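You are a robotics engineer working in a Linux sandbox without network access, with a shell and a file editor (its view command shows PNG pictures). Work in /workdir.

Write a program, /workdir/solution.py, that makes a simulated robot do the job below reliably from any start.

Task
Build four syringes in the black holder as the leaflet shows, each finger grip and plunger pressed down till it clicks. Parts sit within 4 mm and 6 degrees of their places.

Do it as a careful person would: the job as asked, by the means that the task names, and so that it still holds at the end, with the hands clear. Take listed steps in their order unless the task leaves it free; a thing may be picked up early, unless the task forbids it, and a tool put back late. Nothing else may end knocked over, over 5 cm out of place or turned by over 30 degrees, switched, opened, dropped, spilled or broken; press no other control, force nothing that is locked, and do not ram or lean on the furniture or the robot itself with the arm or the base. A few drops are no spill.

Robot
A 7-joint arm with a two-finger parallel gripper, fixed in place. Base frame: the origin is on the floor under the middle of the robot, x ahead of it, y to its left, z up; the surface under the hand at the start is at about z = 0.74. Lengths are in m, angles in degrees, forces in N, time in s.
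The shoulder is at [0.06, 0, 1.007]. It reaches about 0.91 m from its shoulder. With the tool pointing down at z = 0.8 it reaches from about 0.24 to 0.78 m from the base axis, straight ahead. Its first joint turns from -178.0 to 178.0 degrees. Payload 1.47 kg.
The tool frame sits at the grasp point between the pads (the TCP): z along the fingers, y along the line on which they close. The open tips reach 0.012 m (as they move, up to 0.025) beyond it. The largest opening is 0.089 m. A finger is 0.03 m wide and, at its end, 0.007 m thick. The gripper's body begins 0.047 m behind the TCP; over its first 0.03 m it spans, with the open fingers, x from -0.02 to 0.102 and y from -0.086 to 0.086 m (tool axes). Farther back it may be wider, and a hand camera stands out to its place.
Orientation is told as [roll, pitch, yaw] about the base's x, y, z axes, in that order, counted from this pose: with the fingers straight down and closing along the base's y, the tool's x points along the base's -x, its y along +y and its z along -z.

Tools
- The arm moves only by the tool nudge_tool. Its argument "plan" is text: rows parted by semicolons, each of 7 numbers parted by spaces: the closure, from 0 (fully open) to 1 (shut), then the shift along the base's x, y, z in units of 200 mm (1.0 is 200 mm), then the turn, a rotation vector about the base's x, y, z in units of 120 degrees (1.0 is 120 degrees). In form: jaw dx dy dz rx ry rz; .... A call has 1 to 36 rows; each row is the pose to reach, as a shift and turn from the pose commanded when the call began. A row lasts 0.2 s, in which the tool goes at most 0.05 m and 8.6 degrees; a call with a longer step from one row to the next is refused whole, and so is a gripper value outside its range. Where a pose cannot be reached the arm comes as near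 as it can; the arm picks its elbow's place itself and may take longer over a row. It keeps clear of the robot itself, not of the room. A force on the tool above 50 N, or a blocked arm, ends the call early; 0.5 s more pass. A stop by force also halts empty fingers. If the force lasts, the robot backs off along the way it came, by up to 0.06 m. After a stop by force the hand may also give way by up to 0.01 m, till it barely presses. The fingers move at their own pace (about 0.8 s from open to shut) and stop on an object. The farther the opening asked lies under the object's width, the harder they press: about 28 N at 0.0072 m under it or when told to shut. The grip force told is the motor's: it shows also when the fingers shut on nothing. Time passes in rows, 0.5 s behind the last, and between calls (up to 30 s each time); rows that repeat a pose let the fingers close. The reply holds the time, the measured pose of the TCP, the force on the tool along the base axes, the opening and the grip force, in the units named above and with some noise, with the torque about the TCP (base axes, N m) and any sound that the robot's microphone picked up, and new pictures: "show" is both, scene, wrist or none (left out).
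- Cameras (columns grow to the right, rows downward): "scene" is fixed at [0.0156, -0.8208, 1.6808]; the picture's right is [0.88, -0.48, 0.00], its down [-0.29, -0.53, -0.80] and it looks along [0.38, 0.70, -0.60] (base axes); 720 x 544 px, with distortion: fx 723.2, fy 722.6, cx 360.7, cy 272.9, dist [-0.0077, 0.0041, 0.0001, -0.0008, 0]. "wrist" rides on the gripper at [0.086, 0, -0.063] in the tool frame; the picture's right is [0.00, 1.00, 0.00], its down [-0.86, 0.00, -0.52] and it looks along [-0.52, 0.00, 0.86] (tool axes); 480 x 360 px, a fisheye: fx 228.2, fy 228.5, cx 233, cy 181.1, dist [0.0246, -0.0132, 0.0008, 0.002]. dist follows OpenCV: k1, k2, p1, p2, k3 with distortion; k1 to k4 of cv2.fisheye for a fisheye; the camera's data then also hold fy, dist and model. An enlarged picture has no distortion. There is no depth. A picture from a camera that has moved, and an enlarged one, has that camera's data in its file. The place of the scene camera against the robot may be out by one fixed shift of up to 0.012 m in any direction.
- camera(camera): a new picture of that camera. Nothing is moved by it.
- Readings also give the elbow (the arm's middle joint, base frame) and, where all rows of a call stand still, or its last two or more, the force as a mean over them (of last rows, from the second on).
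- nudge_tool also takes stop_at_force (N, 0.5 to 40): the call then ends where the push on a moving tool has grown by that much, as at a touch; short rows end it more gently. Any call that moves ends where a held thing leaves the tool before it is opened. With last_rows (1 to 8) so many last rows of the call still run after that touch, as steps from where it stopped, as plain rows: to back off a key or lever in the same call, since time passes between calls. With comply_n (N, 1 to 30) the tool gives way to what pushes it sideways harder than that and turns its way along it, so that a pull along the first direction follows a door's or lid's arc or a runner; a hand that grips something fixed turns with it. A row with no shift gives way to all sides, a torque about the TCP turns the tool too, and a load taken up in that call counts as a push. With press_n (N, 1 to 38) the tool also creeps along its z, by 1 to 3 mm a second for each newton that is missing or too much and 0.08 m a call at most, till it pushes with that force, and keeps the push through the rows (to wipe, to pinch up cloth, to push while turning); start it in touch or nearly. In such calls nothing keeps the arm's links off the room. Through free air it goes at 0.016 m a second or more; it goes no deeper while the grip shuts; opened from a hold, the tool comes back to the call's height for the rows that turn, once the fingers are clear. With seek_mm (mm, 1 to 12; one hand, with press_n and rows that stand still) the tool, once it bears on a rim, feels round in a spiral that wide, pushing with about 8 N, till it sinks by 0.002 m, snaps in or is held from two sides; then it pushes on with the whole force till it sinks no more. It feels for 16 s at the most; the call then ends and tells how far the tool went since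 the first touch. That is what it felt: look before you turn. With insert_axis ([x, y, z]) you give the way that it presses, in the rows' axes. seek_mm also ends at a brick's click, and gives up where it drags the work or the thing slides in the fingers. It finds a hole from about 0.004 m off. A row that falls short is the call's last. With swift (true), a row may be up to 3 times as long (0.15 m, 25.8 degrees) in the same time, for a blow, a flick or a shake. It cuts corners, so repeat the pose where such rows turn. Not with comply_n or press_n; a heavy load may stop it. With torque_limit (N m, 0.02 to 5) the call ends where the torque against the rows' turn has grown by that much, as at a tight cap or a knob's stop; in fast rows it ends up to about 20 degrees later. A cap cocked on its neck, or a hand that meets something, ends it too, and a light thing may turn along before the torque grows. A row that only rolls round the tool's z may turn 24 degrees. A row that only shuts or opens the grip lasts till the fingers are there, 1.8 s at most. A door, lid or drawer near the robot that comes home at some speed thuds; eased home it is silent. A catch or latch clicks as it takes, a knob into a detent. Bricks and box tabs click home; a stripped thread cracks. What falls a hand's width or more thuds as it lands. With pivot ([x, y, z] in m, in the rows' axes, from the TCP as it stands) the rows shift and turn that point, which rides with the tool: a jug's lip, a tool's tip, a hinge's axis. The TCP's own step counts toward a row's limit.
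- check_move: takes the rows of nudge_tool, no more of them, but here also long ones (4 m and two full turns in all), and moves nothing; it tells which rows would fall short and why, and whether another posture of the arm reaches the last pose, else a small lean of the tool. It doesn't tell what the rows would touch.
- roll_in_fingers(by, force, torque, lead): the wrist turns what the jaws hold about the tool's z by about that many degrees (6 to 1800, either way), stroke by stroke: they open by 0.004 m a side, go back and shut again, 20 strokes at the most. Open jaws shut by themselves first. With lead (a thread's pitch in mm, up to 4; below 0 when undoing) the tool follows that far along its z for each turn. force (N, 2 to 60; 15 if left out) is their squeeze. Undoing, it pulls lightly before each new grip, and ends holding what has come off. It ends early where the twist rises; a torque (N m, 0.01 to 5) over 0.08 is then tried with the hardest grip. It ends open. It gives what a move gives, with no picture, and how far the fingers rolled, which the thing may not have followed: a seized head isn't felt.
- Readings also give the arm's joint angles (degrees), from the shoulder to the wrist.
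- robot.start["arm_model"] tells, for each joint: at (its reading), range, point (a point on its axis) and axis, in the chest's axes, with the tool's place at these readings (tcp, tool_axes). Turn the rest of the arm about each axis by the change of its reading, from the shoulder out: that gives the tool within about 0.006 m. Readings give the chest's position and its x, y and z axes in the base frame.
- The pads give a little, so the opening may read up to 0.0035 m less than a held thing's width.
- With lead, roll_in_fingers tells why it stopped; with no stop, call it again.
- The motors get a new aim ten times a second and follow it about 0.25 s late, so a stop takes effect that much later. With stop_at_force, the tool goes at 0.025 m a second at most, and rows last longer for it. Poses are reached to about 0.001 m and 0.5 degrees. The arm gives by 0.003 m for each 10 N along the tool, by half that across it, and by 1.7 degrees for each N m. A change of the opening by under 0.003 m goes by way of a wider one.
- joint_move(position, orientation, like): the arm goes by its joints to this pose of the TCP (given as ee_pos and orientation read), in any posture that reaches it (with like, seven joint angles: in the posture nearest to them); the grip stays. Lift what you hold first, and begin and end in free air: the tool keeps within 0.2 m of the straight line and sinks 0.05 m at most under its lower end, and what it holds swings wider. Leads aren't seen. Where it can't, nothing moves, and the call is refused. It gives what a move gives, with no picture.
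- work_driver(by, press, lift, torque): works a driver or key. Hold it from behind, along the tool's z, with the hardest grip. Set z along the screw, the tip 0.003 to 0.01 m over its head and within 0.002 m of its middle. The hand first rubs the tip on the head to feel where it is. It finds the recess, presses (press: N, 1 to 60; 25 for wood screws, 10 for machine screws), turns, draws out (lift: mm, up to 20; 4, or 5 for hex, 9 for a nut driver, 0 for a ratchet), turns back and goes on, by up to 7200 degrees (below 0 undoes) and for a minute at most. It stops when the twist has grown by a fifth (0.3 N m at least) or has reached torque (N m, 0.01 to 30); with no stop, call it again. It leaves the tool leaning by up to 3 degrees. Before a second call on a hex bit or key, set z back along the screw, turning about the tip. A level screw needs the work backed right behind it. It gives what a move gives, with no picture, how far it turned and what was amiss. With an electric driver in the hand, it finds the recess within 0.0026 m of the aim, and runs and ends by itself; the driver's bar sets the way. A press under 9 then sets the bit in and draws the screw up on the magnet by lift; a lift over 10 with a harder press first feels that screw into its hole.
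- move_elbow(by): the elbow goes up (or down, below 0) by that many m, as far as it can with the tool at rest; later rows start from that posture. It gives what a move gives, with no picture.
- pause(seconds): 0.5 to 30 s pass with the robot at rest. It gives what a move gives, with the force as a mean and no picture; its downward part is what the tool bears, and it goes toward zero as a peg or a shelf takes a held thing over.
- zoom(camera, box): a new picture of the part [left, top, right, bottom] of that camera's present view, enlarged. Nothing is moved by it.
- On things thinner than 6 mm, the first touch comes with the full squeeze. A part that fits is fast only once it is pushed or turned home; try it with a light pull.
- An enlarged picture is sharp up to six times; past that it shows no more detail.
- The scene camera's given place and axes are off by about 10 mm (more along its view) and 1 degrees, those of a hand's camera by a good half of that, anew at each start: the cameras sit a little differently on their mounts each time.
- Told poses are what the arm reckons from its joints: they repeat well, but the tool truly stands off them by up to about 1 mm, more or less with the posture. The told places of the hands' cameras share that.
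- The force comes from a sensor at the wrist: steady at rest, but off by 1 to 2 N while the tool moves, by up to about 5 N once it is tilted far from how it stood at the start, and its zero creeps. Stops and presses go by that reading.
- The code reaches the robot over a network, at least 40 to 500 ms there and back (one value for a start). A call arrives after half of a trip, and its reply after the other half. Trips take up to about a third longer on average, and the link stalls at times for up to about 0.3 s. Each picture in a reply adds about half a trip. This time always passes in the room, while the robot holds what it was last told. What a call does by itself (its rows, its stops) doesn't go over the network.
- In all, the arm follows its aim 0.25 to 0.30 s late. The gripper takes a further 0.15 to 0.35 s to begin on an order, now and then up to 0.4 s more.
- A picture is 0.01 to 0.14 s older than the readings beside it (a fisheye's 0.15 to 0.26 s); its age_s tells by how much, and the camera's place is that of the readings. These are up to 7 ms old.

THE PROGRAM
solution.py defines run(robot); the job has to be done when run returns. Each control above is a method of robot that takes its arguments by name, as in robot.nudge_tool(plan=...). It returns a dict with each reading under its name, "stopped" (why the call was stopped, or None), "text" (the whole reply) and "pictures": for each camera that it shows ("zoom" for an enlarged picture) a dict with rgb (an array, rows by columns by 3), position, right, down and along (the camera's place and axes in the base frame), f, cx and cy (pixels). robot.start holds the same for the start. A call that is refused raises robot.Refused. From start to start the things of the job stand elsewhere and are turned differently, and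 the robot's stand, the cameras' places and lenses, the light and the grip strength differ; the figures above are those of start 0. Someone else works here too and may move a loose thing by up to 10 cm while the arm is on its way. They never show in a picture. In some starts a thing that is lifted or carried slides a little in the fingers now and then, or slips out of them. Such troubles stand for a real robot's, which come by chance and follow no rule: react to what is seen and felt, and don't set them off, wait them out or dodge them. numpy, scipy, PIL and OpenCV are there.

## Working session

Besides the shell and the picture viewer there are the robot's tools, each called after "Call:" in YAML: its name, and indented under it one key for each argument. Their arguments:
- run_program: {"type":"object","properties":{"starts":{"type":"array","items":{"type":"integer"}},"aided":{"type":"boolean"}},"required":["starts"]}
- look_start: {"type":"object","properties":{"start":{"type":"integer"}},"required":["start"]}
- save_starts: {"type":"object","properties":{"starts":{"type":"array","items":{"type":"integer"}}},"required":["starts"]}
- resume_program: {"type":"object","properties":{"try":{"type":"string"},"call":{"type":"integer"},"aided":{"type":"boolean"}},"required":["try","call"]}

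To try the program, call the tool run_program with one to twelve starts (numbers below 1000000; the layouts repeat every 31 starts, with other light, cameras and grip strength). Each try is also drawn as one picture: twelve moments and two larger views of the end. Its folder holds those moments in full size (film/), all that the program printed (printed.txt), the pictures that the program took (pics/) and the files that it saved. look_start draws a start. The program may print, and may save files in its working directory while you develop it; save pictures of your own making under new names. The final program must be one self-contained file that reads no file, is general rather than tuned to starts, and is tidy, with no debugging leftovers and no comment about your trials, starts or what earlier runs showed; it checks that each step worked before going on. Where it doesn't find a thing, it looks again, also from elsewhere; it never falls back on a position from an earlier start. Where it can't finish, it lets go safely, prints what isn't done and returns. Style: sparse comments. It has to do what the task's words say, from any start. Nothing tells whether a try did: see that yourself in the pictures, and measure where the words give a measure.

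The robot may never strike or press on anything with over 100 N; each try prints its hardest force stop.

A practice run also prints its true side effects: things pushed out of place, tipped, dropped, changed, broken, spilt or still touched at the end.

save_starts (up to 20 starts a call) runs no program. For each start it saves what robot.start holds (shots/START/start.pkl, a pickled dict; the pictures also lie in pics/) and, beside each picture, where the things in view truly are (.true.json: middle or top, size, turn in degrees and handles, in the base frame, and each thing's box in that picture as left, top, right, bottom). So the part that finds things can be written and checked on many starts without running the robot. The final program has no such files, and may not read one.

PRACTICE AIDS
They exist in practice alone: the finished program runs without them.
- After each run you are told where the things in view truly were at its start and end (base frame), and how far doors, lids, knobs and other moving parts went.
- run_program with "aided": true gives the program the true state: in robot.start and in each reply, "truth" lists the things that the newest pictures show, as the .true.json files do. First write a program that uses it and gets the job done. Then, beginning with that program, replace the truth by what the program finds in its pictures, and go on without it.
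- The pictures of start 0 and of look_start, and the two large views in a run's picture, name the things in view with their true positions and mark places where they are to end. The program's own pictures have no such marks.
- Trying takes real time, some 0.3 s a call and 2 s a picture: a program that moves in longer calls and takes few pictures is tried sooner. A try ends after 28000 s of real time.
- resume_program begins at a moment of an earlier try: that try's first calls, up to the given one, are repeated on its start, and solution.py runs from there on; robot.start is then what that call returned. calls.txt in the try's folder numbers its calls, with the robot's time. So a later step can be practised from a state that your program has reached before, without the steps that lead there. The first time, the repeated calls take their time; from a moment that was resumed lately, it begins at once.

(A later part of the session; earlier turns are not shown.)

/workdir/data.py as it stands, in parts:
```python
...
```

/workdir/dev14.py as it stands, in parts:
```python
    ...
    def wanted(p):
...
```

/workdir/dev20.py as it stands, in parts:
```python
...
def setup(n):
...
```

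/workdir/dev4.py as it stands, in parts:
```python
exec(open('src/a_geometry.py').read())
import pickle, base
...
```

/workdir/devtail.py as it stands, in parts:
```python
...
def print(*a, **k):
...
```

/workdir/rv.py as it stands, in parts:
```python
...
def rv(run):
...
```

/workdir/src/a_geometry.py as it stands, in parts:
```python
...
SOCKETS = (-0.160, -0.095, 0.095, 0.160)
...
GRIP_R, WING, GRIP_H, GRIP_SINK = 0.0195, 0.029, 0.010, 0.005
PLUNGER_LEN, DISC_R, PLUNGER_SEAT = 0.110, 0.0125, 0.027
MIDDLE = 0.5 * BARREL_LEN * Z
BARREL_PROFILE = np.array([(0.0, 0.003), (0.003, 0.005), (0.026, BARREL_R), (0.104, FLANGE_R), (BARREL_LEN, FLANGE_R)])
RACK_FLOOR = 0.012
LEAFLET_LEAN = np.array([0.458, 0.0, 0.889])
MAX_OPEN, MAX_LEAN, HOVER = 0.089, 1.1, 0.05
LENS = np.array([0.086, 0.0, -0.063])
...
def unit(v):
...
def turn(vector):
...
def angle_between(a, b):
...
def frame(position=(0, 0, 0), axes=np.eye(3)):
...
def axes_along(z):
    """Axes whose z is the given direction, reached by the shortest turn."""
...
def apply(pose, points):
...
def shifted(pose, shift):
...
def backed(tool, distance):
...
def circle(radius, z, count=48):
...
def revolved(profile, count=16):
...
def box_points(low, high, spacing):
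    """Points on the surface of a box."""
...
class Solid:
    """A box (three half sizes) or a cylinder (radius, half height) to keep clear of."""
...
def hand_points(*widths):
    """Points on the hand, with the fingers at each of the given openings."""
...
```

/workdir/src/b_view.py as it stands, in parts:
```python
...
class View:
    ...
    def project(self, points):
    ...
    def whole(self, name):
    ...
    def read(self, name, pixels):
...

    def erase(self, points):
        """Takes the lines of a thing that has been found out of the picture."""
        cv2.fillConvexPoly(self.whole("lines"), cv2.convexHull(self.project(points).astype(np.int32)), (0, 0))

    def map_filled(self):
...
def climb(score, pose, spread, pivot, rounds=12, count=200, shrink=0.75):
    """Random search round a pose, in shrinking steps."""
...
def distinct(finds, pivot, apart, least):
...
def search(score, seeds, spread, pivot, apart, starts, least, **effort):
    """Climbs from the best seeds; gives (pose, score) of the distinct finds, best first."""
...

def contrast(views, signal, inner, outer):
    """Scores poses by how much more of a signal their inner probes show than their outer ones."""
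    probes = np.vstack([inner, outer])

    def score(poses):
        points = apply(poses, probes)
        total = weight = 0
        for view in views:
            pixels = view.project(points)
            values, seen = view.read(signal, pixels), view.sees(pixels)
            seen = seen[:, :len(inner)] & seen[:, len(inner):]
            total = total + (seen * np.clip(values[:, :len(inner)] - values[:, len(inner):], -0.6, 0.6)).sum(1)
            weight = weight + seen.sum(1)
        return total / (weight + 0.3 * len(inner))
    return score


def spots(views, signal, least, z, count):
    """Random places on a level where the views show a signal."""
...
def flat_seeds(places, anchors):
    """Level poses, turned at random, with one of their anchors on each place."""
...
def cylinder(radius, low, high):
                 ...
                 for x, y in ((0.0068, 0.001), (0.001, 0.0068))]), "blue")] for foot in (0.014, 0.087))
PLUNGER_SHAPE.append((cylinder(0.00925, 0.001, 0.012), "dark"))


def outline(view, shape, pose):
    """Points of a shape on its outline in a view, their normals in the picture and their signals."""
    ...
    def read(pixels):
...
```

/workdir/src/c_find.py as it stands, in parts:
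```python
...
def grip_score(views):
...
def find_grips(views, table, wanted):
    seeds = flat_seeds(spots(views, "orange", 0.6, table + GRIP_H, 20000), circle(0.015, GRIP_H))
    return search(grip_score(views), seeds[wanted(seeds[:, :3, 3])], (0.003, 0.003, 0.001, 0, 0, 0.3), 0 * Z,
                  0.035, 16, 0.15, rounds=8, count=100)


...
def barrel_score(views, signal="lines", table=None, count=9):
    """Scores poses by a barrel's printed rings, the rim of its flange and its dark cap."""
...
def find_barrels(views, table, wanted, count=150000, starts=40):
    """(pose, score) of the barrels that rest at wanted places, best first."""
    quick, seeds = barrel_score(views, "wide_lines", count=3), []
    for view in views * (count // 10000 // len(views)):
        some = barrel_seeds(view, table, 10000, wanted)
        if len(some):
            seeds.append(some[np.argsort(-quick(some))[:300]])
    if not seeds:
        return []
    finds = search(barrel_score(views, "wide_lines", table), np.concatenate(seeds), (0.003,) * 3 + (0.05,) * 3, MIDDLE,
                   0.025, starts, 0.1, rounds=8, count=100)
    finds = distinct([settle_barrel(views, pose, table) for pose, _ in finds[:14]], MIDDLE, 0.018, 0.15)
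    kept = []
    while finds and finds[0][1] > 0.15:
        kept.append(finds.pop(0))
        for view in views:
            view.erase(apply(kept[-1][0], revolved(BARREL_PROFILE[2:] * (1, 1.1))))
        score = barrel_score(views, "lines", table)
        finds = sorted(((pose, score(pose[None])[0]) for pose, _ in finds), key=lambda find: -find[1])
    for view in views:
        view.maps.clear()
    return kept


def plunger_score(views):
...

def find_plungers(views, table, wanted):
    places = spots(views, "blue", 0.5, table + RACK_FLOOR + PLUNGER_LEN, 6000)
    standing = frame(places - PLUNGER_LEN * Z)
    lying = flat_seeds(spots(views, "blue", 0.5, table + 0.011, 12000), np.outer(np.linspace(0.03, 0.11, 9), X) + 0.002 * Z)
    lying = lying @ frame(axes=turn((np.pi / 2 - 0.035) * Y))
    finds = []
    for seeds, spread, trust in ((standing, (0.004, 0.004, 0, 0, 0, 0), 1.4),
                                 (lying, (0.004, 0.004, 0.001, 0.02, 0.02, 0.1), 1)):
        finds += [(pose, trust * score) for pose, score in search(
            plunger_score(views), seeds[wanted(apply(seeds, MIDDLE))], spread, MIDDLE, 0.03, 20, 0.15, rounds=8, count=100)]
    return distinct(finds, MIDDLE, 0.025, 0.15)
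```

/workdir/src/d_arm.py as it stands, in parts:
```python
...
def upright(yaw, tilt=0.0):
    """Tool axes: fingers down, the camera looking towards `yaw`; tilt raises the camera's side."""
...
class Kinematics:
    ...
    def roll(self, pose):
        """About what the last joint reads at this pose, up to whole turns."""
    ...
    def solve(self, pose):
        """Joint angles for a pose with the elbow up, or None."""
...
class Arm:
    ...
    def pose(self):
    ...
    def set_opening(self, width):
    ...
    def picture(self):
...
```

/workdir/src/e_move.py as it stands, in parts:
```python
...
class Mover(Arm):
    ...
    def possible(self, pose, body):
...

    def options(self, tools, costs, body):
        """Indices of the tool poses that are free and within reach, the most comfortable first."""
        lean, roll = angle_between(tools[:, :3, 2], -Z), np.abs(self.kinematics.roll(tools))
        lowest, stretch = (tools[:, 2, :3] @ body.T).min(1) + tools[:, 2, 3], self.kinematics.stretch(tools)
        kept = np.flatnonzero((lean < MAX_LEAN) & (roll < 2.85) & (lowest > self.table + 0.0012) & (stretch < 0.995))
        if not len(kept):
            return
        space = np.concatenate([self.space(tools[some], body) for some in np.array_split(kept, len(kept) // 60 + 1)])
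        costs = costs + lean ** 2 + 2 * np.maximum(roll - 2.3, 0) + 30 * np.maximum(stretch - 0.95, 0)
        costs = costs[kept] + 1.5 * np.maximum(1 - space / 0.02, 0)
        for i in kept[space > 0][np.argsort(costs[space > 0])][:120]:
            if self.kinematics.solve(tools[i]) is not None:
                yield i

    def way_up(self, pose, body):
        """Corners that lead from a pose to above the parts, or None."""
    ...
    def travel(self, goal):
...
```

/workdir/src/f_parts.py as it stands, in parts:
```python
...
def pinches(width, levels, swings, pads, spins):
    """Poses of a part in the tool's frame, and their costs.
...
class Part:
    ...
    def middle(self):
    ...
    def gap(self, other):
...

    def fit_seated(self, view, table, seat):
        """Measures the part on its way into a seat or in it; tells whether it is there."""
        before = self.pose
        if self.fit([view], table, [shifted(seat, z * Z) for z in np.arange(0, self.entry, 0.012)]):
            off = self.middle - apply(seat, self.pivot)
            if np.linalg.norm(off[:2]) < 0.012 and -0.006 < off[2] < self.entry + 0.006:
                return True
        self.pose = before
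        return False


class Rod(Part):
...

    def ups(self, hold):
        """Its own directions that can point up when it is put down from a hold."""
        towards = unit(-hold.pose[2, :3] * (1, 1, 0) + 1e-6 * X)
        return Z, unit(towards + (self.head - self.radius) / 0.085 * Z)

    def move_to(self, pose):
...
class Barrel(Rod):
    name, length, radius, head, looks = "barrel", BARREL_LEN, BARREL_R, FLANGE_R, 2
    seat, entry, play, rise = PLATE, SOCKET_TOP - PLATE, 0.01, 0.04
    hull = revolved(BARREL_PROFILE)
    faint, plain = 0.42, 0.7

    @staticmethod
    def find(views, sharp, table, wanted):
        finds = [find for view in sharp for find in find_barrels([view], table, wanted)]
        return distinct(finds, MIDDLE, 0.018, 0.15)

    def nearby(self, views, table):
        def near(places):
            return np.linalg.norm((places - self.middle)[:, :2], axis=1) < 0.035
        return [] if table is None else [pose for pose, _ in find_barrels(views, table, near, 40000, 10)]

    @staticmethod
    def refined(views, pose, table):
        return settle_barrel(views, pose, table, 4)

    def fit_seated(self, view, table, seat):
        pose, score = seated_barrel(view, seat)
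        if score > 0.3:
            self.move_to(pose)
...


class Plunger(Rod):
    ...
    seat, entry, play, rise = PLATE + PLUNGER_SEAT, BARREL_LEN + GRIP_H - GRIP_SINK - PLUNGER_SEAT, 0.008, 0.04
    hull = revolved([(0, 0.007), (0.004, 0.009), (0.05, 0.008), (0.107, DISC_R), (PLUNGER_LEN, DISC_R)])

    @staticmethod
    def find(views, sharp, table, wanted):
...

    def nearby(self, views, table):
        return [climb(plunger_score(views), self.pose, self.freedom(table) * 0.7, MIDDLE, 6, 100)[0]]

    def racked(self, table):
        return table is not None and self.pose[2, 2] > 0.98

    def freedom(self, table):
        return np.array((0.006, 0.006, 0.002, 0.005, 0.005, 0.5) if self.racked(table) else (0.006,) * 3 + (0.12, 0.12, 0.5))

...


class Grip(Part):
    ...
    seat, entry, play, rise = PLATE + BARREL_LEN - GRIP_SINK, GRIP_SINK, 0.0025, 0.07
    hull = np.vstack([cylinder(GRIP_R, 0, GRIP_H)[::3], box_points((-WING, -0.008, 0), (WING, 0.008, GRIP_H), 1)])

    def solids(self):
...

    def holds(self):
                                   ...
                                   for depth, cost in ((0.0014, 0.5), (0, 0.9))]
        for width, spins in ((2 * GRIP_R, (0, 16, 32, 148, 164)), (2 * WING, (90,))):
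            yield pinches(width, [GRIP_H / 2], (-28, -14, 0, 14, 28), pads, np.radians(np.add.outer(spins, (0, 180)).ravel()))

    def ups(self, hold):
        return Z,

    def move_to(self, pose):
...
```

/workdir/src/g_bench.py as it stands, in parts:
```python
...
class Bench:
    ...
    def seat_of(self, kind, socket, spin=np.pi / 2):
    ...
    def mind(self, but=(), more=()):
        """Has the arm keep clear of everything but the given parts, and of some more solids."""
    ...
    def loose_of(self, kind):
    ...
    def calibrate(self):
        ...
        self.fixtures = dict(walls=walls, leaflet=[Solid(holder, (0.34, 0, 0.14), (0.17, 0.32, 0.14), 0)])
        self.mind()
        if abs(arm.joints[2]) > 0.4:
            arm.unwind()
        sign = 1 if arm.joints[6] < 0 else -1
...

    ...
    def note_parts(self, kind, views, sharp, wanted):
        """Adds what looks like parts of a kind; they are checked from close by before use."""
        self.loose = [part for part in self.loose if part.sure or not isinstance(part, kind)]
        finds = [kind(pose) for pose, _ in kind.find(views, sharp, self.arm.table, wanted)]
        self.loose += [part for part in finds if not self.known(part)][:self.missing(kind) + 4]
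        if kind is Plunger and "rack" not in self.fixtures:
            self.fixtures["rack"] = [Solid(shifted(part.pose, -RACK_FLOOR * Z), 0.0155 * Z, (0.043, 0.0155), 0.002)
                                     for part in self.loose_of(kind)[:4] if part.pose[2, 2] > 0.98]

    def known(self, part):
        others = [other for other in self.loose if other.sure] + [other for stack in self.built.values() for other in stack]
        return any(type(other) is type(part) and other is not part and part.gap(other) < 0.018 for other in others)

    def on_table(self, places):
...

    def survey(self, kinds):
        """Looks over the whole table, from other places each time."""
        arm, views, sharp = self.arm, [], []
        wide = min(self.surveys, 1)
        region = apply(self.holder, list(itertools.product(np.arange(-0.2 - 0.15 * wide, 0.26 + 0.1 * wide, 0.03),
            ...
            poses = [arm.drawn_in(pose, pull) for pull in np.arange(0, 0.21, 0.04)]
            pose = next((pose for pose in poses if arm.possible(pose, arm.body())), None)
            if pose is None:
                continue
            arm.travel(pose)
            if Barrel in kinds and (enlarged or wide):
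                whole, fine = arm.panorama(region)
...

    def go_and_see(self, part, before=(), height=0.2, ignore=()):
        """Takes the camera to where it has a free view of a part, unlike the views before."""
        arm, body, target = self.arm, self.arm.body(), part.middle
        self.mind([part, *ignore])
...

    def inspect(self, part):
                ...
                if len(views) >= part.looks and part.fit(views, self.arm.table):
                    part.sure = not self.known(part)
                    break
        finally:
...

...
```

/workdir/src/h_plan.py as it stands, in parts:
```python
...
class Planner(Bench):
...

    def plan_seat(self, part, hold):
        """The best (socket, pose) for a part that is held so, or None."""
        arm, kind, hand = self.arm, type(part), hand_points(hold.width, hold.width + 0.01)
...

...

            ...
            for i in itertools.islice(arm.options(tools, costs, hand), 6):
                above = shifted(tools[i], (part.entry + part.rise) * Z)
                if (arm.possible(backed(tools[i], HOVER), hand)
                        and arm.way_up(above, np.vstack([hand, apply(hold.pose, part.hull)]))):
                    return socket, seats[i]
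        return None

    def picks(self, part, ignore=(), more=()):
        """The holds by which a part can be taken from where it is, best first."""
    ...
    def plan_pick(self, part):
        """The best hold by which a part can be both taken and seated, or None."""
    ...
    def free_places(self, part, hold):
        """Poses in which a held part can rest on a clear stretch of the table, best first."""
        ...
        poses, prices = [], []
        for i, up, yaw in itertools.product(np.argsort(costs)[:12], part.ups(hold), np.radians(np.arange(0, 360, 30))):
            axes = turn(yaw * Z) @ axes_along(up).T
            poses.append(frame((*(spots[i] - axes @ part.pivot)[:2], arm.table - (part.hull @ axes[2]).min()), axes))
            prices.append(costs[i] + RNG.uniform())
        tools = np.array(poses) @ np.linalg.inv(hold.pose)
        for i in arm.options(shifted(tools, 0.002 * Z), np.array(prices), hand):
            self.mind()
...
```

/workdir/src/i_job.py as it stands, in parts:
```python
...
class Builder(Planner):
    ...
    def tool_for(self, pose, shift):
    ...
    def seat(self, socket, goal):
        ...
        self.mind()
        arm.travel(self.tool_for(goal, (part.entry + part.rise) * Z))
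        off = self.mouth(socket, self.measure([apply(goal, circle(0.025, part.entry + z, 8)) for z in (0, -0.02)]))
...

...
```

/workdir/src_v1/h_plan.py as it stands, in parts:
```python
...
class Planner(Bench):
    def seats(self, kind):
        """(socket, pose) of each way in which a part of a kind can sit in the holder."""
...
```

View /workdir/v/a.png

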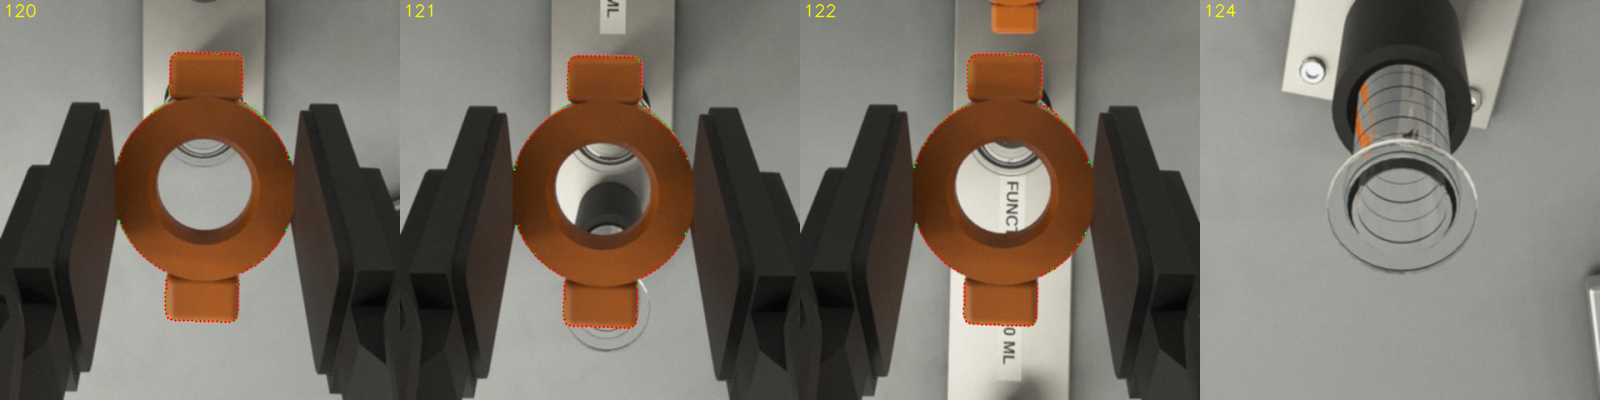

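```bash
cd /workdir; cp -r src src_v2; python3 - <<'EOF'
import re
def sub(path, old, new, count=1):
    s=open(path).read()
    assert s.count(old)==count, (path, old, s.count(old))
    open(path,'w').write(s.replace(old,new))

# --- erase / sift
sub('src/b_view.py','''    def erase(self, points):
        """Takes the lines of a thing that has been found out of the picture."""
        cv2.fillConvexPoly(self.whole("lines"), cv2.convexHull(self.project(points).astype(np.int32)), (0, 0))
''','''    def erase(self, signal, points):
        """Takes a thing that has been found out of the picture."""
        cv2.fillConvexPoly(self.whole(signal), cv2.convexHull(self.project(points).astype(np.int32)), (0, 0))
''')
sub('src/b_view.py','''def contrast(views, signal, inner, outer):
''','''def sifted(finds, score, views, signal, hull, least=0.15):
    """The finds that still score when the better ones are taken out of the pictures."""
    kept = []
    while finds and finds[0][1] > least:
        kept.append(finds[0])
        for view in views:
            view.erase(signal, apply(kept[-1][0], hull))
        finds = sorted(((pose, score(pose[None])[0]) for pose, _ in finds[1:]), key=lambda find: -find[1])
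    for view in views:
        view.maps.clear()
    return kept


def contrast(views, signal, inner, outer):
''')
sub('src/c_find.py','''    kept = []
    while finds and finds[0][1] > 0.15:
        kept.append(finds.pop(0))
        for view in views:
            view.erase(apply(kept[-1][0], revolved(BARREL_PROFILE[2:] * (1, 1.1))))
        score = barrel_score(views, "lines", table)
        finds = sorted(((pose, score(pose[None])[0]) for pose, _ in finds), key=lambda find: -find[1])
    for view in views:
        view.maps.clear()
    return kept
''','''    return sifted(finds, barrel_score(views, "lines", table), views, "lines", revolved(BARREL_PROFILE[2:] * (1, 1.1)))
''')
sub('src/c_find.py','''    return search(grip_score(views), seeds[wanted(seeds[:, :3, 3])], (0.003, 0.003, 0.001, 0, 0, 0.3), 0 * Z,
                  0.035, 16, 0.15, rounds=8, count=100)
''','''    finds = search(grip_score(views), seeds[wanted(seeds[:, :3, 3])], (0.003, 0.003, 0.001, 0, 0, 0.3), 0 * Z,
                   0.035, 16, 0.15, rounds=8, count=100)
    return sifted(finds, grip_score(views), views, "orange", GRIP_HULL)
''')
s=open('src/c_find.py').read()
s=s[:s.index('def find_plungers')]+'''def find_plungers(views, table, wanted):
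    """Plungers that stand in their rack or on the table, or lie on it."""
    def score(poses):
        return plunger_score(views)(poses) * np.where(poses[:, 2, 2] > 0.98, 1.4, 1)

    sink = (0.004, 0.004, 0, 0, 0, 0)
    groups = [(frame(spots(views, "blue", 0.5, table + level + PLUNGER_LEN, 6000) - PLUNGER_LEN * Z), sink)
              for level in (RACK_FLOOR, 0)]
    lying = flat_seeds(spots(views, "blue", 0.5, table + 0.011, 12000), np.outer(np.linspace(0.03, 0.11, 9), X) + 0.002 * Z)
    groups.append((lying @ frame(axes=turn((np.pi / 2 - 0.035) * Y)), (0.004, 0.004, 0.001, 0.02, 0.02, 0.1)))
    finds = [find for seeds, spread in groups for find in search(
        score, seeds[wanted(apply(seeds, MIDDLE))], spread, MIDDLE, 0.03, 16, 0.15, rounds=8, count=100)]
    return sifted(distinct(finds, MIDDLE, 0.025, 0.15), score, views, "blue", PLUNGER_HULL)
'''.replace('sink','slide')
open('src/c_find.py','w').write(s)
sub('src/b_view.py','''PLUNGER_SHAPE.append((cylinder(0.00925, 0.001, 0.012), "dark"))
''','''PLUNGER_SHAPE.append((cylinder(0.00925, 0.001, 0.012), "dark"))
GRIP_HULL = np.vstack([cylinder(GRIP_R, 0, GRIP_H)[::3], box_points((-WING, -0.008, 0), (WING, 0.008, GRIP_H), 1)])
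PLUNGER_HULL = revolved([(0, 0.007), (0.004, 0.009), (0.05, 0.008), (0.107, DISC_R), (PLUNGER_LEN, DISC_R)])
''')

# --- parts
f='src/f_parts.py'
sub(f,'''    hull = revolved(BARREL_PROFILE)
''','''    hull, signal = revolved(BARREL_PROFILE), "lines"
''')
sub(f,'''    hull = revolved([(0, 0.007), (0.004, 0.009), (0.05, 0.008), (0.107, DISC_R), (PLUNGER_LEN, DISC_R)])
''','''    hull, signal = PLUNGER_HULL, "blue"
''')
sub(f,'''    hull = np.vstack([cylinder(GRIP_R, 0, GRIP_H)[::3], box_points((-WING, -0.008, 0), (WING, 0.008, GRIP_H), 1)])
''','''    hull, signal = GRIP_HULL, "orange"
''')
sub(f,'''        return [climb(plunger_score(views), self.pose, self.freedom(table) * 0.7, MIDDLE, 6, 100)[0]]

    def racked(self, table):''','''        poses = [self.pose]
        if self.stands(table):
            poses = [frame((*self.pose[:2, 3], table + level)) for level in (RACK_FLOOR, 0)]
        return [climb(plunger_score(views), pose, self.freedom(table) * 0.7, MIDDLE, 6, 100)[0] for pose in poses]

    def stands(self, table):''')
sub(f,'self.racked(table)','self.stands(table)',2)
sub(f,'''    def fit_seated(self, view, table, seat):
        """Measures the part on its way''','''    def orient(self, views):
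        """Settles which side is up, where the outline leaves that open."""

    def fit_seated(self, view, table, seat):
        """Measures the part on its way''')
sub(f,'''    def ups(self, hold):
        """Its own directions that can point up when it is put down from a hold."""
        towards = unit(-hold.pose[2, :3] * (1, 1, 0) + 1e-6 * X)
        return Z, unit(towards + (self.head - self.radius) / 0.085 * Z)
''','''    def rests(self, hold):
        """Ways to put it down from a hold: its own direction that points up, and the height it is let go at."""
        towards = unit(-hold.pose[2, :3] * (1, 1, 0) + 1e-6 * X)
        return (Z, 0), (unit(towards + (self.head - self.radius) / 0.085 * Z), 0)
''')
sub(f,'''        for width, spins in ((2 * GRIP_R, (0, 16, 32, 148, 164)), (2 * WING, (90,))):
            yield pinches(width, [GRIP_H / 2], (-28, -14, 0, 14, 28), pads, np.radians(np.add.outer(spins, (0, 180)).ravel()))

    def ups(self, hold):
        return Z,
''','''        grasps = [((-28, -14, 0, 14, 28), pads)]
        if self.pose[2, 2] < 0.7:
            grasps = [((-146,), [(0.011, 0.001, 0)]), ((-60, -90, -120), pads), ((180,), pads)]
        for (swings, pads), (width, spins) in itertools.product(grasps, ((2 * GRIP_R, (0, 16, 32, 148, 164)), (2 * WING, (90,)))):
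            yield pinches(width, [GRIP_H / 2], swings, pads, np.radians(np.add.outer(spins, (0, 180)).ravel()))

    def rests(self, hold):
        """One taken upside down is let go on its edge, leaning so that it tips upright."""
        if hold.pose[2, 2] < -0.4:
            return (Z, 0),
        up = hold.pose[:3, :3].T @ (np.sin(TIPPING_LEAN), 0, -np.cos(TIPPING_LEAN))
        return ((up, 0.022) if up[2] > 0.2 else (-Z, 0)),

    def orient(self, views):
        """The recess for the flange shows as a wider bore when it faces up."""
        if abs(self.pose[2, 2]) > 0.9:
            up, down = sorted((self.pose, self.pose @ frame(GRIP_H * Z, turn(np.pi * X))), key=lambda pose: -pose[2, 2])
            upper, lower = (np.mean([view.read("orange", view.project(apply(up, circle(0.0075, z)))) for view in views])
                            for z in (0.0075, 0.0025))
            self.pose = down if upper - lower > 0.08 else up
''')
sub('src/a_geometry.py','MAX_OPEN, MAX_LEAN, HOVER = 0.089, 1.1, 0.05','MAX_OPEN, HOVER = 0.089, 0.05\nMAX_LEAN, TIPPING_LEAN = 1.1, 1.32')

# --- mover
f='src/e_move.py'
sub(f,'def options(self, tools, costs, body):','def options(self, tools, costs, body, max_lean=MAX_LEAN):')
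sub(f,'(lean < MAX_LEAN)','(lean < max_lean)')

# --- bench
f='src/g_bench.py'
sub(f,'''        self.loose = [part for part in self.loose if part.sure or not isinstance(part, kind)]
        finds =''','''        self.loose = [part for part in self.loose if part.sure or not isinstance(part, kind)]
        for view, part in itertools.product(views + sharp, self.placed(kind)):
            view.erase(kind.signal, apply(part.pose, part.hull * (1.15, 1.15, 1)))
        finds =''')
sub(f,'''[Solid(shifted(part.pose, -RACK_FLOOR * Z), 0.0155 * Z, (0.043, 0.0155), 0.002)''','''[Solid(frame((*part.middle[:2], self.arm.table)), 0.0155 * Z, (0.043, 0.0155), 0.002)''')
sub(f,'''    def known(self, part):
        others = [other for other in self.loose if other.sure] + [other for stack in self.built.values() for other in stack]
        return any(type(other) is type(part) and other is not part and part.gap(other) < 0.018 for other in others)
''','''    def placed(self, kind):
        """The parts of a kind whose places are settled."""
        built = [part for stack in self.built.values() for part in stack if isinstance(part, kind)]
        return built + [part for part in self.loose_of(kind) if part.sure]

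    def known(self, part):
        return any(other is not part and part.gap(other) < 0.018 for other in self.placed(type(part)))
''')
sub(f,'''    def survey(self, kinds):
        """Looks over the whole table, from other places each time."""
        arm, views, sharp = self.arm, [], []
''','''    def look_from(self, pose):
        self.mind()
        self.arm.travel(pose)
        self.arm.set_opening(MAX_OPEN)

    def survey(self, kinds):
        """Looks over the whole table, from other places each time."""
        arm, body, views, sharp = self.arm, hand_points(self.arm.width, MAX_OPEN), [], []
''')
sub(f,'''if arm.possible(pose, arm.body())), None)
            if pose is None:
                continue
            arm.travel(pose)
''','''if arm.possible(pose, body)), None)
            if pose is None:
                continue
            self.look_from(pose)
''')
sub(f,'arm, body, target = self.arm, self.arm.body(), part.middle','arm, body, target = self.arm, hand_points(self.arm.width, MAX_OPEN), part.middle')
sub(f,'''        self.mind()
        arm.travel(tools[best])
''','''        self.look_from(tools[best])
''')
sub(f,'''                    part.sure = not self.known(part)
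''','''                    part.orient(views)
                    part.sure = not self.known(part)
''')

# --- plan
f='src/h_plan.py'
sub(f,'''    def plan_seat(self, part, hold):
''','''    @staticmethod
    def perch(part, hold, seat):
        """The tool pose over a seat, moved aside if the held part would hide the seat from the camera."""
        tool = shifted(seat, (part.entry + part.rise) * Z) @ np.linalg.inv(hold.pose)
        aside = (apply(tool, LENS) - seat[:3, 3]) * (1, 1, 0)
        return shifted(tool, -unit(aside) * np.clip(0.08 - np.linalg.norm(aside), 0, 0.045))

    def plan_seat(self, part, hold):
''')
sub(f,'''                above = shifted(tools[i], (part.entry + part.rise) * Z)
                if (arm.possible(backed(tools[i], HOVER), hand)
                        and arm.way_up(above, np.vstack([hand, apply(hold.pose, part.hull)]))):
''','''                if (arm.possible(backed(tools[i], HOVER), hand)
                        and arm.way_up(self.perch(part, hold, seats[i]), np.vstack([hand, apply(hold.pose, part.hull)]))):
''')
sub(f,'''        for i, up, yaw in itertools.product(np.argsort(costs)[:12], part.ups(hold), np.radians(np.arange(0, 360, 30))):
            axes = turn(yaw * Z) @ axes_along(up).T
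            poses.append(frame((*(spots[i] - axes @ part.pivot)[:2], arm.table - (part.hull @ axes[2]).min()), axes))
''','''        for i, (up, lift), yaw in itertools.product(np.argsort(costs)[:12], part.rests(hold), np.radians(range(0, 360, 30))):
            axes = turn(yaw * Z) @ axes_along(up).T
            poses.append(frame((*(spots[i] - axes @ part.pivot)[:2], arm.table + lift - (part.hull @ axes[2]).min()), axes))
''')
sub(f,'np.array(prices), hand):','np.array(prices), hand, MAX_LEAN if isinstance(part, Rod) else 1.4):')
sub('src/i_job.py','arm.travel(self.tool_for(goal, (part.entry + part.rise) * Z))','arm.travel(self.perch(part, self.hold, goal))')
EOF
cat dev20.py | head -60; sed -n 1,40p dev6.py; cat mk.sh
```

```text
# offline planner test on the collected layouts
from data import *
for f in sorted(glob.glob('/workdir/src/[f-i]_*.py')): exec(compile(open(f).read(), f, 'exec'))
from dev13 import tpose
class R: pass
def setup(n):
    d=get(n); r=R(); r.start=d['start']; b=Builder(r); b.holder=frame(d['holder'][:3,3],turn(heading(d['holder'][:3,0])*Z)); holder=b.holder
    b.fixtures['walls']=[Solid(holder, (0.57, 0, 0.5), (0.1, 1, 0.5), 0.01), Solid(holder, (0, 0.78, 0.5), (1, 0.1, 0.5), 0.01)]
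    b.fixtures["holder"] = [Solid(b.holder, PLATE / 2 * Z, (0.036, 0.187, PLATE / 2), 0.001)] + [Solid(b.holder, (0, y, SOCKET_TOP / 2), (SOCKET_R, SOCKET_TOP / 2), 0.002) for y in SOCKETS]
    b.note_furniture([d['V'](w) for w,f in d['survey']])
    for t in d['truth']:
        c=np.array(t['centre'])
        if t['name']=='finger grip': p=Grip(frame(c-0.005*Z,turn(np.radians(t['yaw'])*Z)))
        elif t['name']=='plunger': p=Plunger(frame(c-0.055*Z))
        elif t['name']=='glass barrel':
            if t['tilt']<3: p=Barrel(frame(c-MIDDLE))
            else:
                V=[d['V'](q) for u,q in d['close'] if u['centre']==t['centre']] or [d['V'](f) for w,f in d['survey'] if f]
                F=find_barrels(V,0.74,lambda P:np.linalg.norm((P-c)[:,:2],axis=1)<0.06,40000,15) or [(frame(c,axes_along((-0.69,0.38,0.616)))@frame(-MIDDLE),0)]
                p=Barrel(F[0][0])
        else: continue
        p.sure=True
        if not b.known(p): b.loose.append(p)
    return b
if __name__=='__main__':
  for n in [int(a) for a in sys.argv[1:]]:
    b=setup(n); H=np.linalg.inv(b.holder); pickle.dump((b.holder,[(p.name,p.pose) for p in b.loose]),open(f'v/parts{n}.pkl','wb'))
    print(n,'cramped',[b.cramped(g) for g in b.loose_of(Grip)])
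    for kind in KINDS:
        o=[]
        while b.loose_of(kind) and b.missing(kind):
            t0=time.time()
            for p in sorted(b.loose_of(kind), key=lambda part: -round(part.pose[2, 2])):
                h=b.plan_pick(p)
                if h is not None: break
            if h is None:
                h=next(b.picks(p),None); b.loose.remove(p)
                if h:
                    for k,pose in enumerate(itertools.islice(b.free_places(p,h),25)):
                        if b.plan_pick(kind(pose)): break
                    o.append('ASIDE(w%.0f sw%.0f k%d to %s %.1fs)'%(h.width*1000,np.degrees(np.arctan2(-h.pose[0,2],-h.pose[2,2])),k,apply(H,pose[:3,3])[:2].round(2),time.time()-t0)); b.loose.append(kind(pose)); continue
                o.append('FAIL %s tilt %.0f %.1fs'%(apply(H,p.middle)[:2].round(2),np.degrees(np.arccos(p.pose[2,2])),time.time()-t0)); y,g=b.seats(kind)[0]
            else:
                T=p.pose@np.linalg.inv(h.pose); b.mind([p]); sp=b.arm.space(T,hand_points(h.width,h.gape)); y,g=b.plan_seat(p,h); b.loose.remove(p)
                o.append('[t%.0f sw%.0f ln%.0f q%.0f/%.0f sp%.0f%s]'%(np.degrees(angle_between(p.pose[:3,2],Z)),np.degrees(np.arctan2(-h.pose[0,2],-h.pose[2,2])),np.degrees(angle_between(T[:3,2],-Z)),np.degrees(b.arm.kinematics.roll(T)),np.degrees(b.arm.kinematics.roll(g@np.linalg.inv(h.pose))),sp*1000,' WING' if h.width>0.05 else ''))
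            p.pose=g; b.built[y].append(p)
        if kind is not Plunger or 'FAIL' in ''.join(o): print(n,kind.name[:5],' '.join(o),flush=True)
from dev5 import *
def cal(d,verbose=True):
    views=[d['V'](p) for p in d['cal']]; d['m'][:]=0
    t=time.time()
    h,q=fit_outline(views,HOLDER_SHAPE,d['holder0'],np.array([0.03, 0.03, 0.002, 0.002, 0.002, 0.1]), (0.03,0.012,0.003,0.003,0.0015,0.001,0.001), [0.006] * 3 + [0.01] * 3 + [0.01])
    if verbose:
        print(h[:3,3].round(4),np.degrees(turn_of(h[:3,:3])).round(2),q,(d['m']*1000).round(2),time.time()-t)
        for v in views:
            own,n,e,f=trace(v,HOLDER_SHAPE,h,0.001); P=apply(h,own); sz=np.linalg.norm(P-v.eye,axis=1)/v.focal[0]
            r=((v.project(P)-e)*n).sum(1)*sz*1000
            A=np.column_stack([n,np.ones(len(n))])[f]; c=np.linalg.lstsq(A,r[f],rcond=None)[0]
            print('   ',f.mean().round(2),np.abs(r[f]).mean().round(3),c.round(2))
    d['holder']=h
    return views,h
if __name__=='__main__':
    ims=[]
    for n in (2,13):
        d=load(f'runs/006_start{n}/data.pkl'); views,h=cal(d)
        ims+=[draw(v,HOLDER_SHAPE,h)[::2,::2] for v in views]
    sheet(ims,7,'v/a.png')
cd /workdir; cat src/*.py devtail.py > solution.py; python3 -m pyflakes solution.py 2>/dev/null; python3 -c "import ast;ast.parse(open('/workdir/solution.py').read())"
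```

```bash
cd /workdir; cat > dev36.py <<'EOF'
from rv import *
import re
for d in sorted(glob.glob('runs/01[12]_start*')):
    V,F,info=rv(d[5:])
    if 'holder' not in info: continue
    log=open(d+'/calls.log').read()
    c0=int(re.search(r'## \[(\d+) t=\d+\] holder',log).group(1)); c1=int(re.search(r'## \[(\d+) t=\d+\] noted',log).group(1))
    views=[v for v in V if c0<v.call<=c1 and v.dist is not None]
    H=info['holder']; T={}
    for v in V:
        if v.call<=c1:
            for t in v.truth: T[(t['name'],tuple(np.round(t['centre'],2)))]=t
    def wanted(P):
        x,y,_=apply(np.linalg.inv(H),P).T
        return (x>-.38)&(x<.25)&(y>-.55)&(y<.66)
    out=d[5:]+' %d '%len(views)
    for name,f,piv in (('finger grip',find_grips,0.005*Z),('plunger',find_plungers,0.055*Z)):
        t0=time.time(); finds=f(views,H[2,3],wanted); C=np.array([t['centre'] for k,t in T.items() if k[0]==name])
        out+=' | '+' '.join('%.2f(%.0f)'%(s,1000*np.linalg.norm(C-apply(p,piv),axis=1).min()) for p,s in finds[:7])+' %.1fs'%(time.time()-t0)
    print(out,flush=True)
EOF
python3 dev36.py
```

```text
011_start1 5  | 0.49(4) 0.48(3) 0.47(4) 0.47(3) 0.7s | 0.75(2) 0.73(0) 0.73(1) 0.73(2) 3.7s
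011_start10 5  | 0.53(1) 0.52(5) 0.49(4) 0.46(3) 0.7s | 0.73(2) 0.73(5) 0.73(4) 0.72(3) 0.18(108) 3.5s
011_start11 5  | 0.50(2) 0.50(6) 0.48(3) 0.47(3) 0.6s | 0.67(6) 0.66(1) 0.48(5) 0.43(3) 3.4s
011_start12 5  | 0.52(4) 0.48(7) 0.45(7) 0.40(5) 0.6s | 0.69(7) 0.68(3) 0.49(2) 0.42(2) 3.3s
011_start13 5  | 0.54(1) 0.53(2) 0.50(6) 0.49(2) 0.5s | 0.73(2) 0.72(3) 0.72(2) 0.73(1) 3.5s
011_start15 5  | 0.55(3) 0.52(3) 0.51(4) 0.47(4) 0.5s | 0.73(4) 0.73(5) 0.73(4) 0.70(5) 0.17(188) 3.7s
011_start2 5  | 0.53(1) 0.49(2) 0.47(4) 0.45(2) 0.6s | 0.71(1) 0.70(5) 0.46(1) 0.39(2) 3.6s
011_start3 5  | 0.55(3) 0.49(2) 0.47(4) 0.42(6) 0.6s | 0.73(2) 0.73(4) 0.73(3) 0.73(3) 3.5s
011_start5 5  | 0.49(2) 0.46(3) 0.43(5) 0.41(5) 0.6s | 0.72(1) 0.71(3) 0.71(4) 0.66(5) 3.6s
012_start2 5  | 0.54(1) 0.50(2) 0.47(4) 0.44(1) 0.6s | 0.71(1) 0.70(4) 0.44(1) 0.39(1) 3.6s
012_start35 5  | 0.56(4) 0.55(3) 0.47(5) 0.46(3) 0.5s | 0.72(4) 0.69(4) 0.67(6) 0.59(13) 0.17(179) 3.5s
012_start37 5  | 0.54(2) 0.49(2) 0.48(4) 0.44(2) 0.6s | 0.61(14) 0.62(4) 0.41(3) 0.37(5) 3.5s
012_start38 5  | 0.52(1) 0.51(2) 0.51(2) 0.46(3) 0.6s | 0.74(2) 0.73(2) 0.72(2) 0.73(1) 3.6s
012_start39 5  | 0.50(3) 0.50(4) 0.49(3) 0.45(4) 0.5s | 0.73(5) 0.72(4) 0.72(3) 0.67(4) 3.6s
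012_start40 5  | 0.54(3) 0.54(3) 0.50(3) 0.46(5) 0.6s | 0.72(3) 0.72(1) 0.71(1) 0.71(1) 0.20(138) 3.7s
012_start45 5  | 0.56(2) 0.54(2) 0.52(1) 0.51(3) 0.6s | 0.73(3) 0.66(3) 0.57(1) 0.54(8) 0.16(184) 3.5s
```

```bash
cd /workdir; cat > dev37.py <<'EOF'
from dev20 import *
for n in (5,8,0,4):
    b=setup(n); 
    for y in SOCKETS:
        p=Barrel(b.seat_of(Barrel,y)); p.sure=True; b.built[y].append(p)
    b.loose=[p for p in b.loose if not isinstance(p,Barrel)]
    for g in b.loose_of(Grip):
        t0=time.time()
        g.pose=g.pose@frame(GRIP_H*Z,turn(np.pi*X))
        pp=b.plan_pick(g)
        h=next(b.picks(g),None)
        if h is None: print(n,'no hold'); continue
        T=g.pose@np.linalg.inv(h.pose)
        b.loose.remove(g)
        pl=list(itertools.islice(b.free_places(g,h),3))
        b.loose.append(g)
        o='%d pp %s w%.0f sw%.0f lean %.0f roll %.0f | '%(n,pp is not None,h.width*1000,np.degrees(np.arctan2(-h.pose[0,2],-h.pose[2,2])),np.degrees(angle_between(T[:3,2],-Z)),np.degrees(b.arm.kinematics.roll(T)))
        for p in pl[:2]:
            T=p@np.linalg.inv(h.pose)
            o+=' up %.2f lean %.0f low %.0f q %s'%(p[2,2],np.degrees(angle_between(T[:3,2],-Z)),1000*(apply(T,hand_points(h.width))[:,2].min()-.74),np.degrees(b.arm.kinematics.solve(T)).round())
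        print(o,'%.1fs'%(time.time()-t0),flush=True)
        g.pose=g.pose@frame(GRIP_H*Z,turn(np.pi*X))
EOF
python3 dev37.py
```

```text
5 pp False w39 sw-146 lean 34 roll -90 |  up 0.34 lean 76 low 5 q [ 93.  41.   2. 115. -56.  90. 160.] up 0.34 lean 76 low 5 q [100.  28.  -2. 140. -81.  76. 168.] 1.1s
5 pp False w39 sw-146 lean 34 roll 114 |  up 0.34 lean 76 low 5 q [ 64.  59.  -2.  78. -28. 113. 159.] up 0.34 lean 76 low 5 q [ 73.  45.   0. 105. -46.  96. 159.] 1.4s
5 pp False w58 sw-146 lean 34 roll 115 |  1.1s
5 pp False w39 sw-146 lean 34 roll -19 |  up 0.34 lean 76 low 5 q [ -72.   43.   -1.  109.   47.   95. -160.] up 0.34 lean 76 low 5 q [ -70.   32.  -10.  134.   72.   85. -168.] 1.6s
8 pp False w39 sw-146 lean 34 roll -112 |  up 0.34 lean 76 low 5 q [ 73.  44.   1. 108. -47.  95. 159.] up 0.34 lean 76 low 5 q [ 71.  32.   9. 133. -72.  85. 167.] 1.4s
8 pp False w39 sw-146 lean 34 roll -116 |  up 0.34 lean 76 low 6 q [ -60.   49.   62.  158. -114.  116.  168.] up 0.34 lean 76 low 6 q [ -73.   54.    2.   87.   32.  108. -158.] 1.7s
8 pp False w39 sw-146 lean 34 roll -101 |  up 0.34 lean 76 low 5 q [ -57.   53.    1.   90.   32.  107. -160.] up 0.34 lean 76 low 5 q [104.  28.  -6. 141. -80.  74. 168.] 1.9s
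8 pp False w39 sw-146 lean 34 roll 117 |  up 0.34 lean 76 low 5 q [  -7.   45.  -60.  164.  121.  113. -168.] up 0.34 lean 76 low 5 q [ 50.  34. -43. 149. -70.  55. 168.] 1.7s
0 pp False w39 sw-146 lean 34 roll 148 |  up 0.34 lean 76 low 5 q [  24.   49.   60.  149. -107.  115.  168.] up 0.34 lean 76 low 5 q [ -21.   48.  -60.  154.  112.  114. -168.] 1.1s
0 pp False w39 sw-146 lean 34 roll -95 |  up 0.34 lean 76 low 5 q [ 90.  38.   4. 120. -55.  90. 163.] up 0.34 lean 76 low 5 q [  90.   35.  -53.  163.  131.  100. -166.] 1.1s
0 pp False w39 sw-146 lean 34 roll -77 |  up 0.34 lean 76 low 5 q [  17.   30.   -6.  137.   70.   83. -168.] up 0.34 lean 76 low 5 q [  23.   48.   59.  151. -109.  114.  168.] 1.5s
0 pp False w58 sw-146 lean 34 roll 76 |  0.9s
4 pp False w39 sw-146 lean 34 roll -86 |  up 0.34 lean 76 low 6 q [ 75.  40.   2. 116. -55.  90. 161.] up 0.34 lean 76 low 6 q [ -42.   38.   51.  150.   71.   49. -168.] 1.6s
4 pp False w39 sw-146 lean 34 roll -119 |  up 0.34 lean 76 low 6 q [ -42.   38.   51.  150.   71.   49. -168.] up 0.34 lean 76 low 6 q [  24.   44.   60.  161. -118.  111.  168.] 1.1s
4 pp False w39 sw-146 lean 34 roll -91 |  up 0.34 lean 76 low 5 q [ -71.   29.   -3.  139.   75.   80. -168.] up 0.34 lean 76 low 5 q [ -52.   49.    1.   97.   38.  102. -159.] 1.3s
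4 pp False w39 sw-146 lean 34 roll 103 |  up 0.34 lean 76 low 5 q [ 81.  49.  -1.  97. -37. 102. 159.] up 0.34 lean 76 low 5 q [  26.   48.   58.  148. -106.  113.  168.] 1.4s
```

```bash
cd /workdir; cat > dev38.py <<'EOF'
from dev20 import *
b=setup(5); K=b.arm.kinematics
print(np.degrees(K.limits).round().tolist())
for lean in (76,66,56):
  print('lean',lean)
  for r in (0.3,0.4,0.5,0.6):
    o=''
    for yaw in range(0,181,20):
        T=frame((K.shoulder[0]+r,0,0.785),upright(np.radians(yaw),np.radians(-lean)))
        if T[2,0]<0: T=frame(T[:3,3],upright(np.radians(yaw),np.radians(lean)))
        q=K.solve(T)
        o+=' | %d: '%yaw+('-' if q is None else '%d %d %d %d'%tuple(np.degrees(q)[[2,4,5,6]]))
    print(r,o)
EOF
python3 dev38.py
```

```text
[[-175.0, 175.0], [-116.0, 118.0], [-175.0, 175.0], [-3.0, 181.0], [-175.0, 175.0], [-95.0, 178.0], [-175.0, 175.0]]
lean 76
0.3  | 0: 24 -10 112 -166 | 20: -16 -3 108 164 | 40: -7 -18 102 165 | 60: 2 -33 97 167 | 80: 1 -44 89 167 | 100: -11 -53 77 167 | 120: -47 -58 54 166 | 140: 63 -123 133 168 | 160: - | 180: -20 55 -87 98
0.4  | 0: 23 -13 132 -168 | 20: -3 -12 126 167 | 40: -1 -25 116 160 | 60: -1 -36 104 157 | 80: 0 -49 93 158 | 100: 4 -66 85 163 | 120: -1 -83 76 168 | 140: 48 -118 98 167 | 160: 137 34 -45 92 | 180: -45 32 -84 95
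0.5  | 0: - | 20: - | 40: - | 60: -6 -38 114 143 | 80: -5 -50 96 146 | 100: -4 -66 82 151 | 120: -2 -88 74 159 | 140: 2 -114 71 167 | 160: 21 -148 75 167 | 180: -46 15 -87 54
0.6  | 0: - | 20: - | 40: - | 60: - | 80: -12 -48 103 128 | 100: -12 -62 80 138 | 120: -14 -83 65 149 | 140: -15 -111 56 162 | 160: 6 -147 62 167 | 180: 0 0 -78 0
lean 66
0.3  | 0: 30 -13 103 -164 | 20: -16 -3 98 165 | 40: -5 -18 93 166 | 60: 3 -32 88 166 | 80: 8 -46 82 166 | 100: 11 -60 76 167 | 120: -30 -71 60 168 | 140: 75 -110 98 168 | 160: - | 180: -
0.4  | 0: 23 -13 118 -168 | 20: -4 -9 113 167 | 40: 0 -23 105 162 | 60: -1 -34 95 157 | 80: 1 -48 85 157 | 100: 4 -64 76 159 | 120: 11 -85 70 163 | 140: 18 -111 66 167 | 160: 41 -144 66 167 | 180: -57 10 -88 98
0.5  | 0: - | 20: - | 40: -8 -24 128 145 | 60: -4 -35 104 146 | 80: -5 -47 87 145 | 100: -4 -63 73 148 | 120: -3 -85 63 154 | 140: 0 -113 57 161 | 160: 7 -145 54 168 | 180: 0 0 -79 0
0.6  | 0: - | 20: - | 40: - | 60: - | 80: -10 -44 94 131 | 100: -12 -58 72 135 | 120: -15 -78 55 143 | 140: -20 -107 42 156 | 160: -68 -4 -40 89 | 180: 0 0 -64 0
lean 56
0.3  | 0: 38 -16 93 -162 | 20: -20 -1 88 165 | 40: -3 -18 84 166 | 60: 4 -32 79 164 | 80: 8 -45 73 163 | 100: 16 -60 67 162 | 120: 27 -78 60 163 | 140: 48 -101 49 166 | 160: - | 180: -
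0.4  | 0: 26 -13 105 -167 | 20: -5 -8 100 167 | 40: 0 -21 94 162 | 60: 0 -32 85 156 | 80: 1 -46 75 154 | 100: 3 -62 66 154 | 120: 8 -83 58 156 | 140: 15 -110 50 159 | 160: 43 -142 45 164 | 180: 0 0 -80 0
0.5  | 0: - | 20: - | 40: -2 -22 109 153 | 60: -3 -32 94 147 | 80: -4 -44 78 144 | 100: -5 -59 64 143 | 120: -5 -81 52 147 | 140: -5 -109 43 153 | 160: 0 -142 36 163 | 180: 0 0 -63 0
0.6  | 0: - | 20: - | 40: - | 60: - | 80: -8 -40 86 131 | 100: -11 -53 65 131 | 120: -16 -71 46 134 | 140: -27 -98 28 146 | 160: -68 -21 -36 87 | 180: 0 0 -49 0
```

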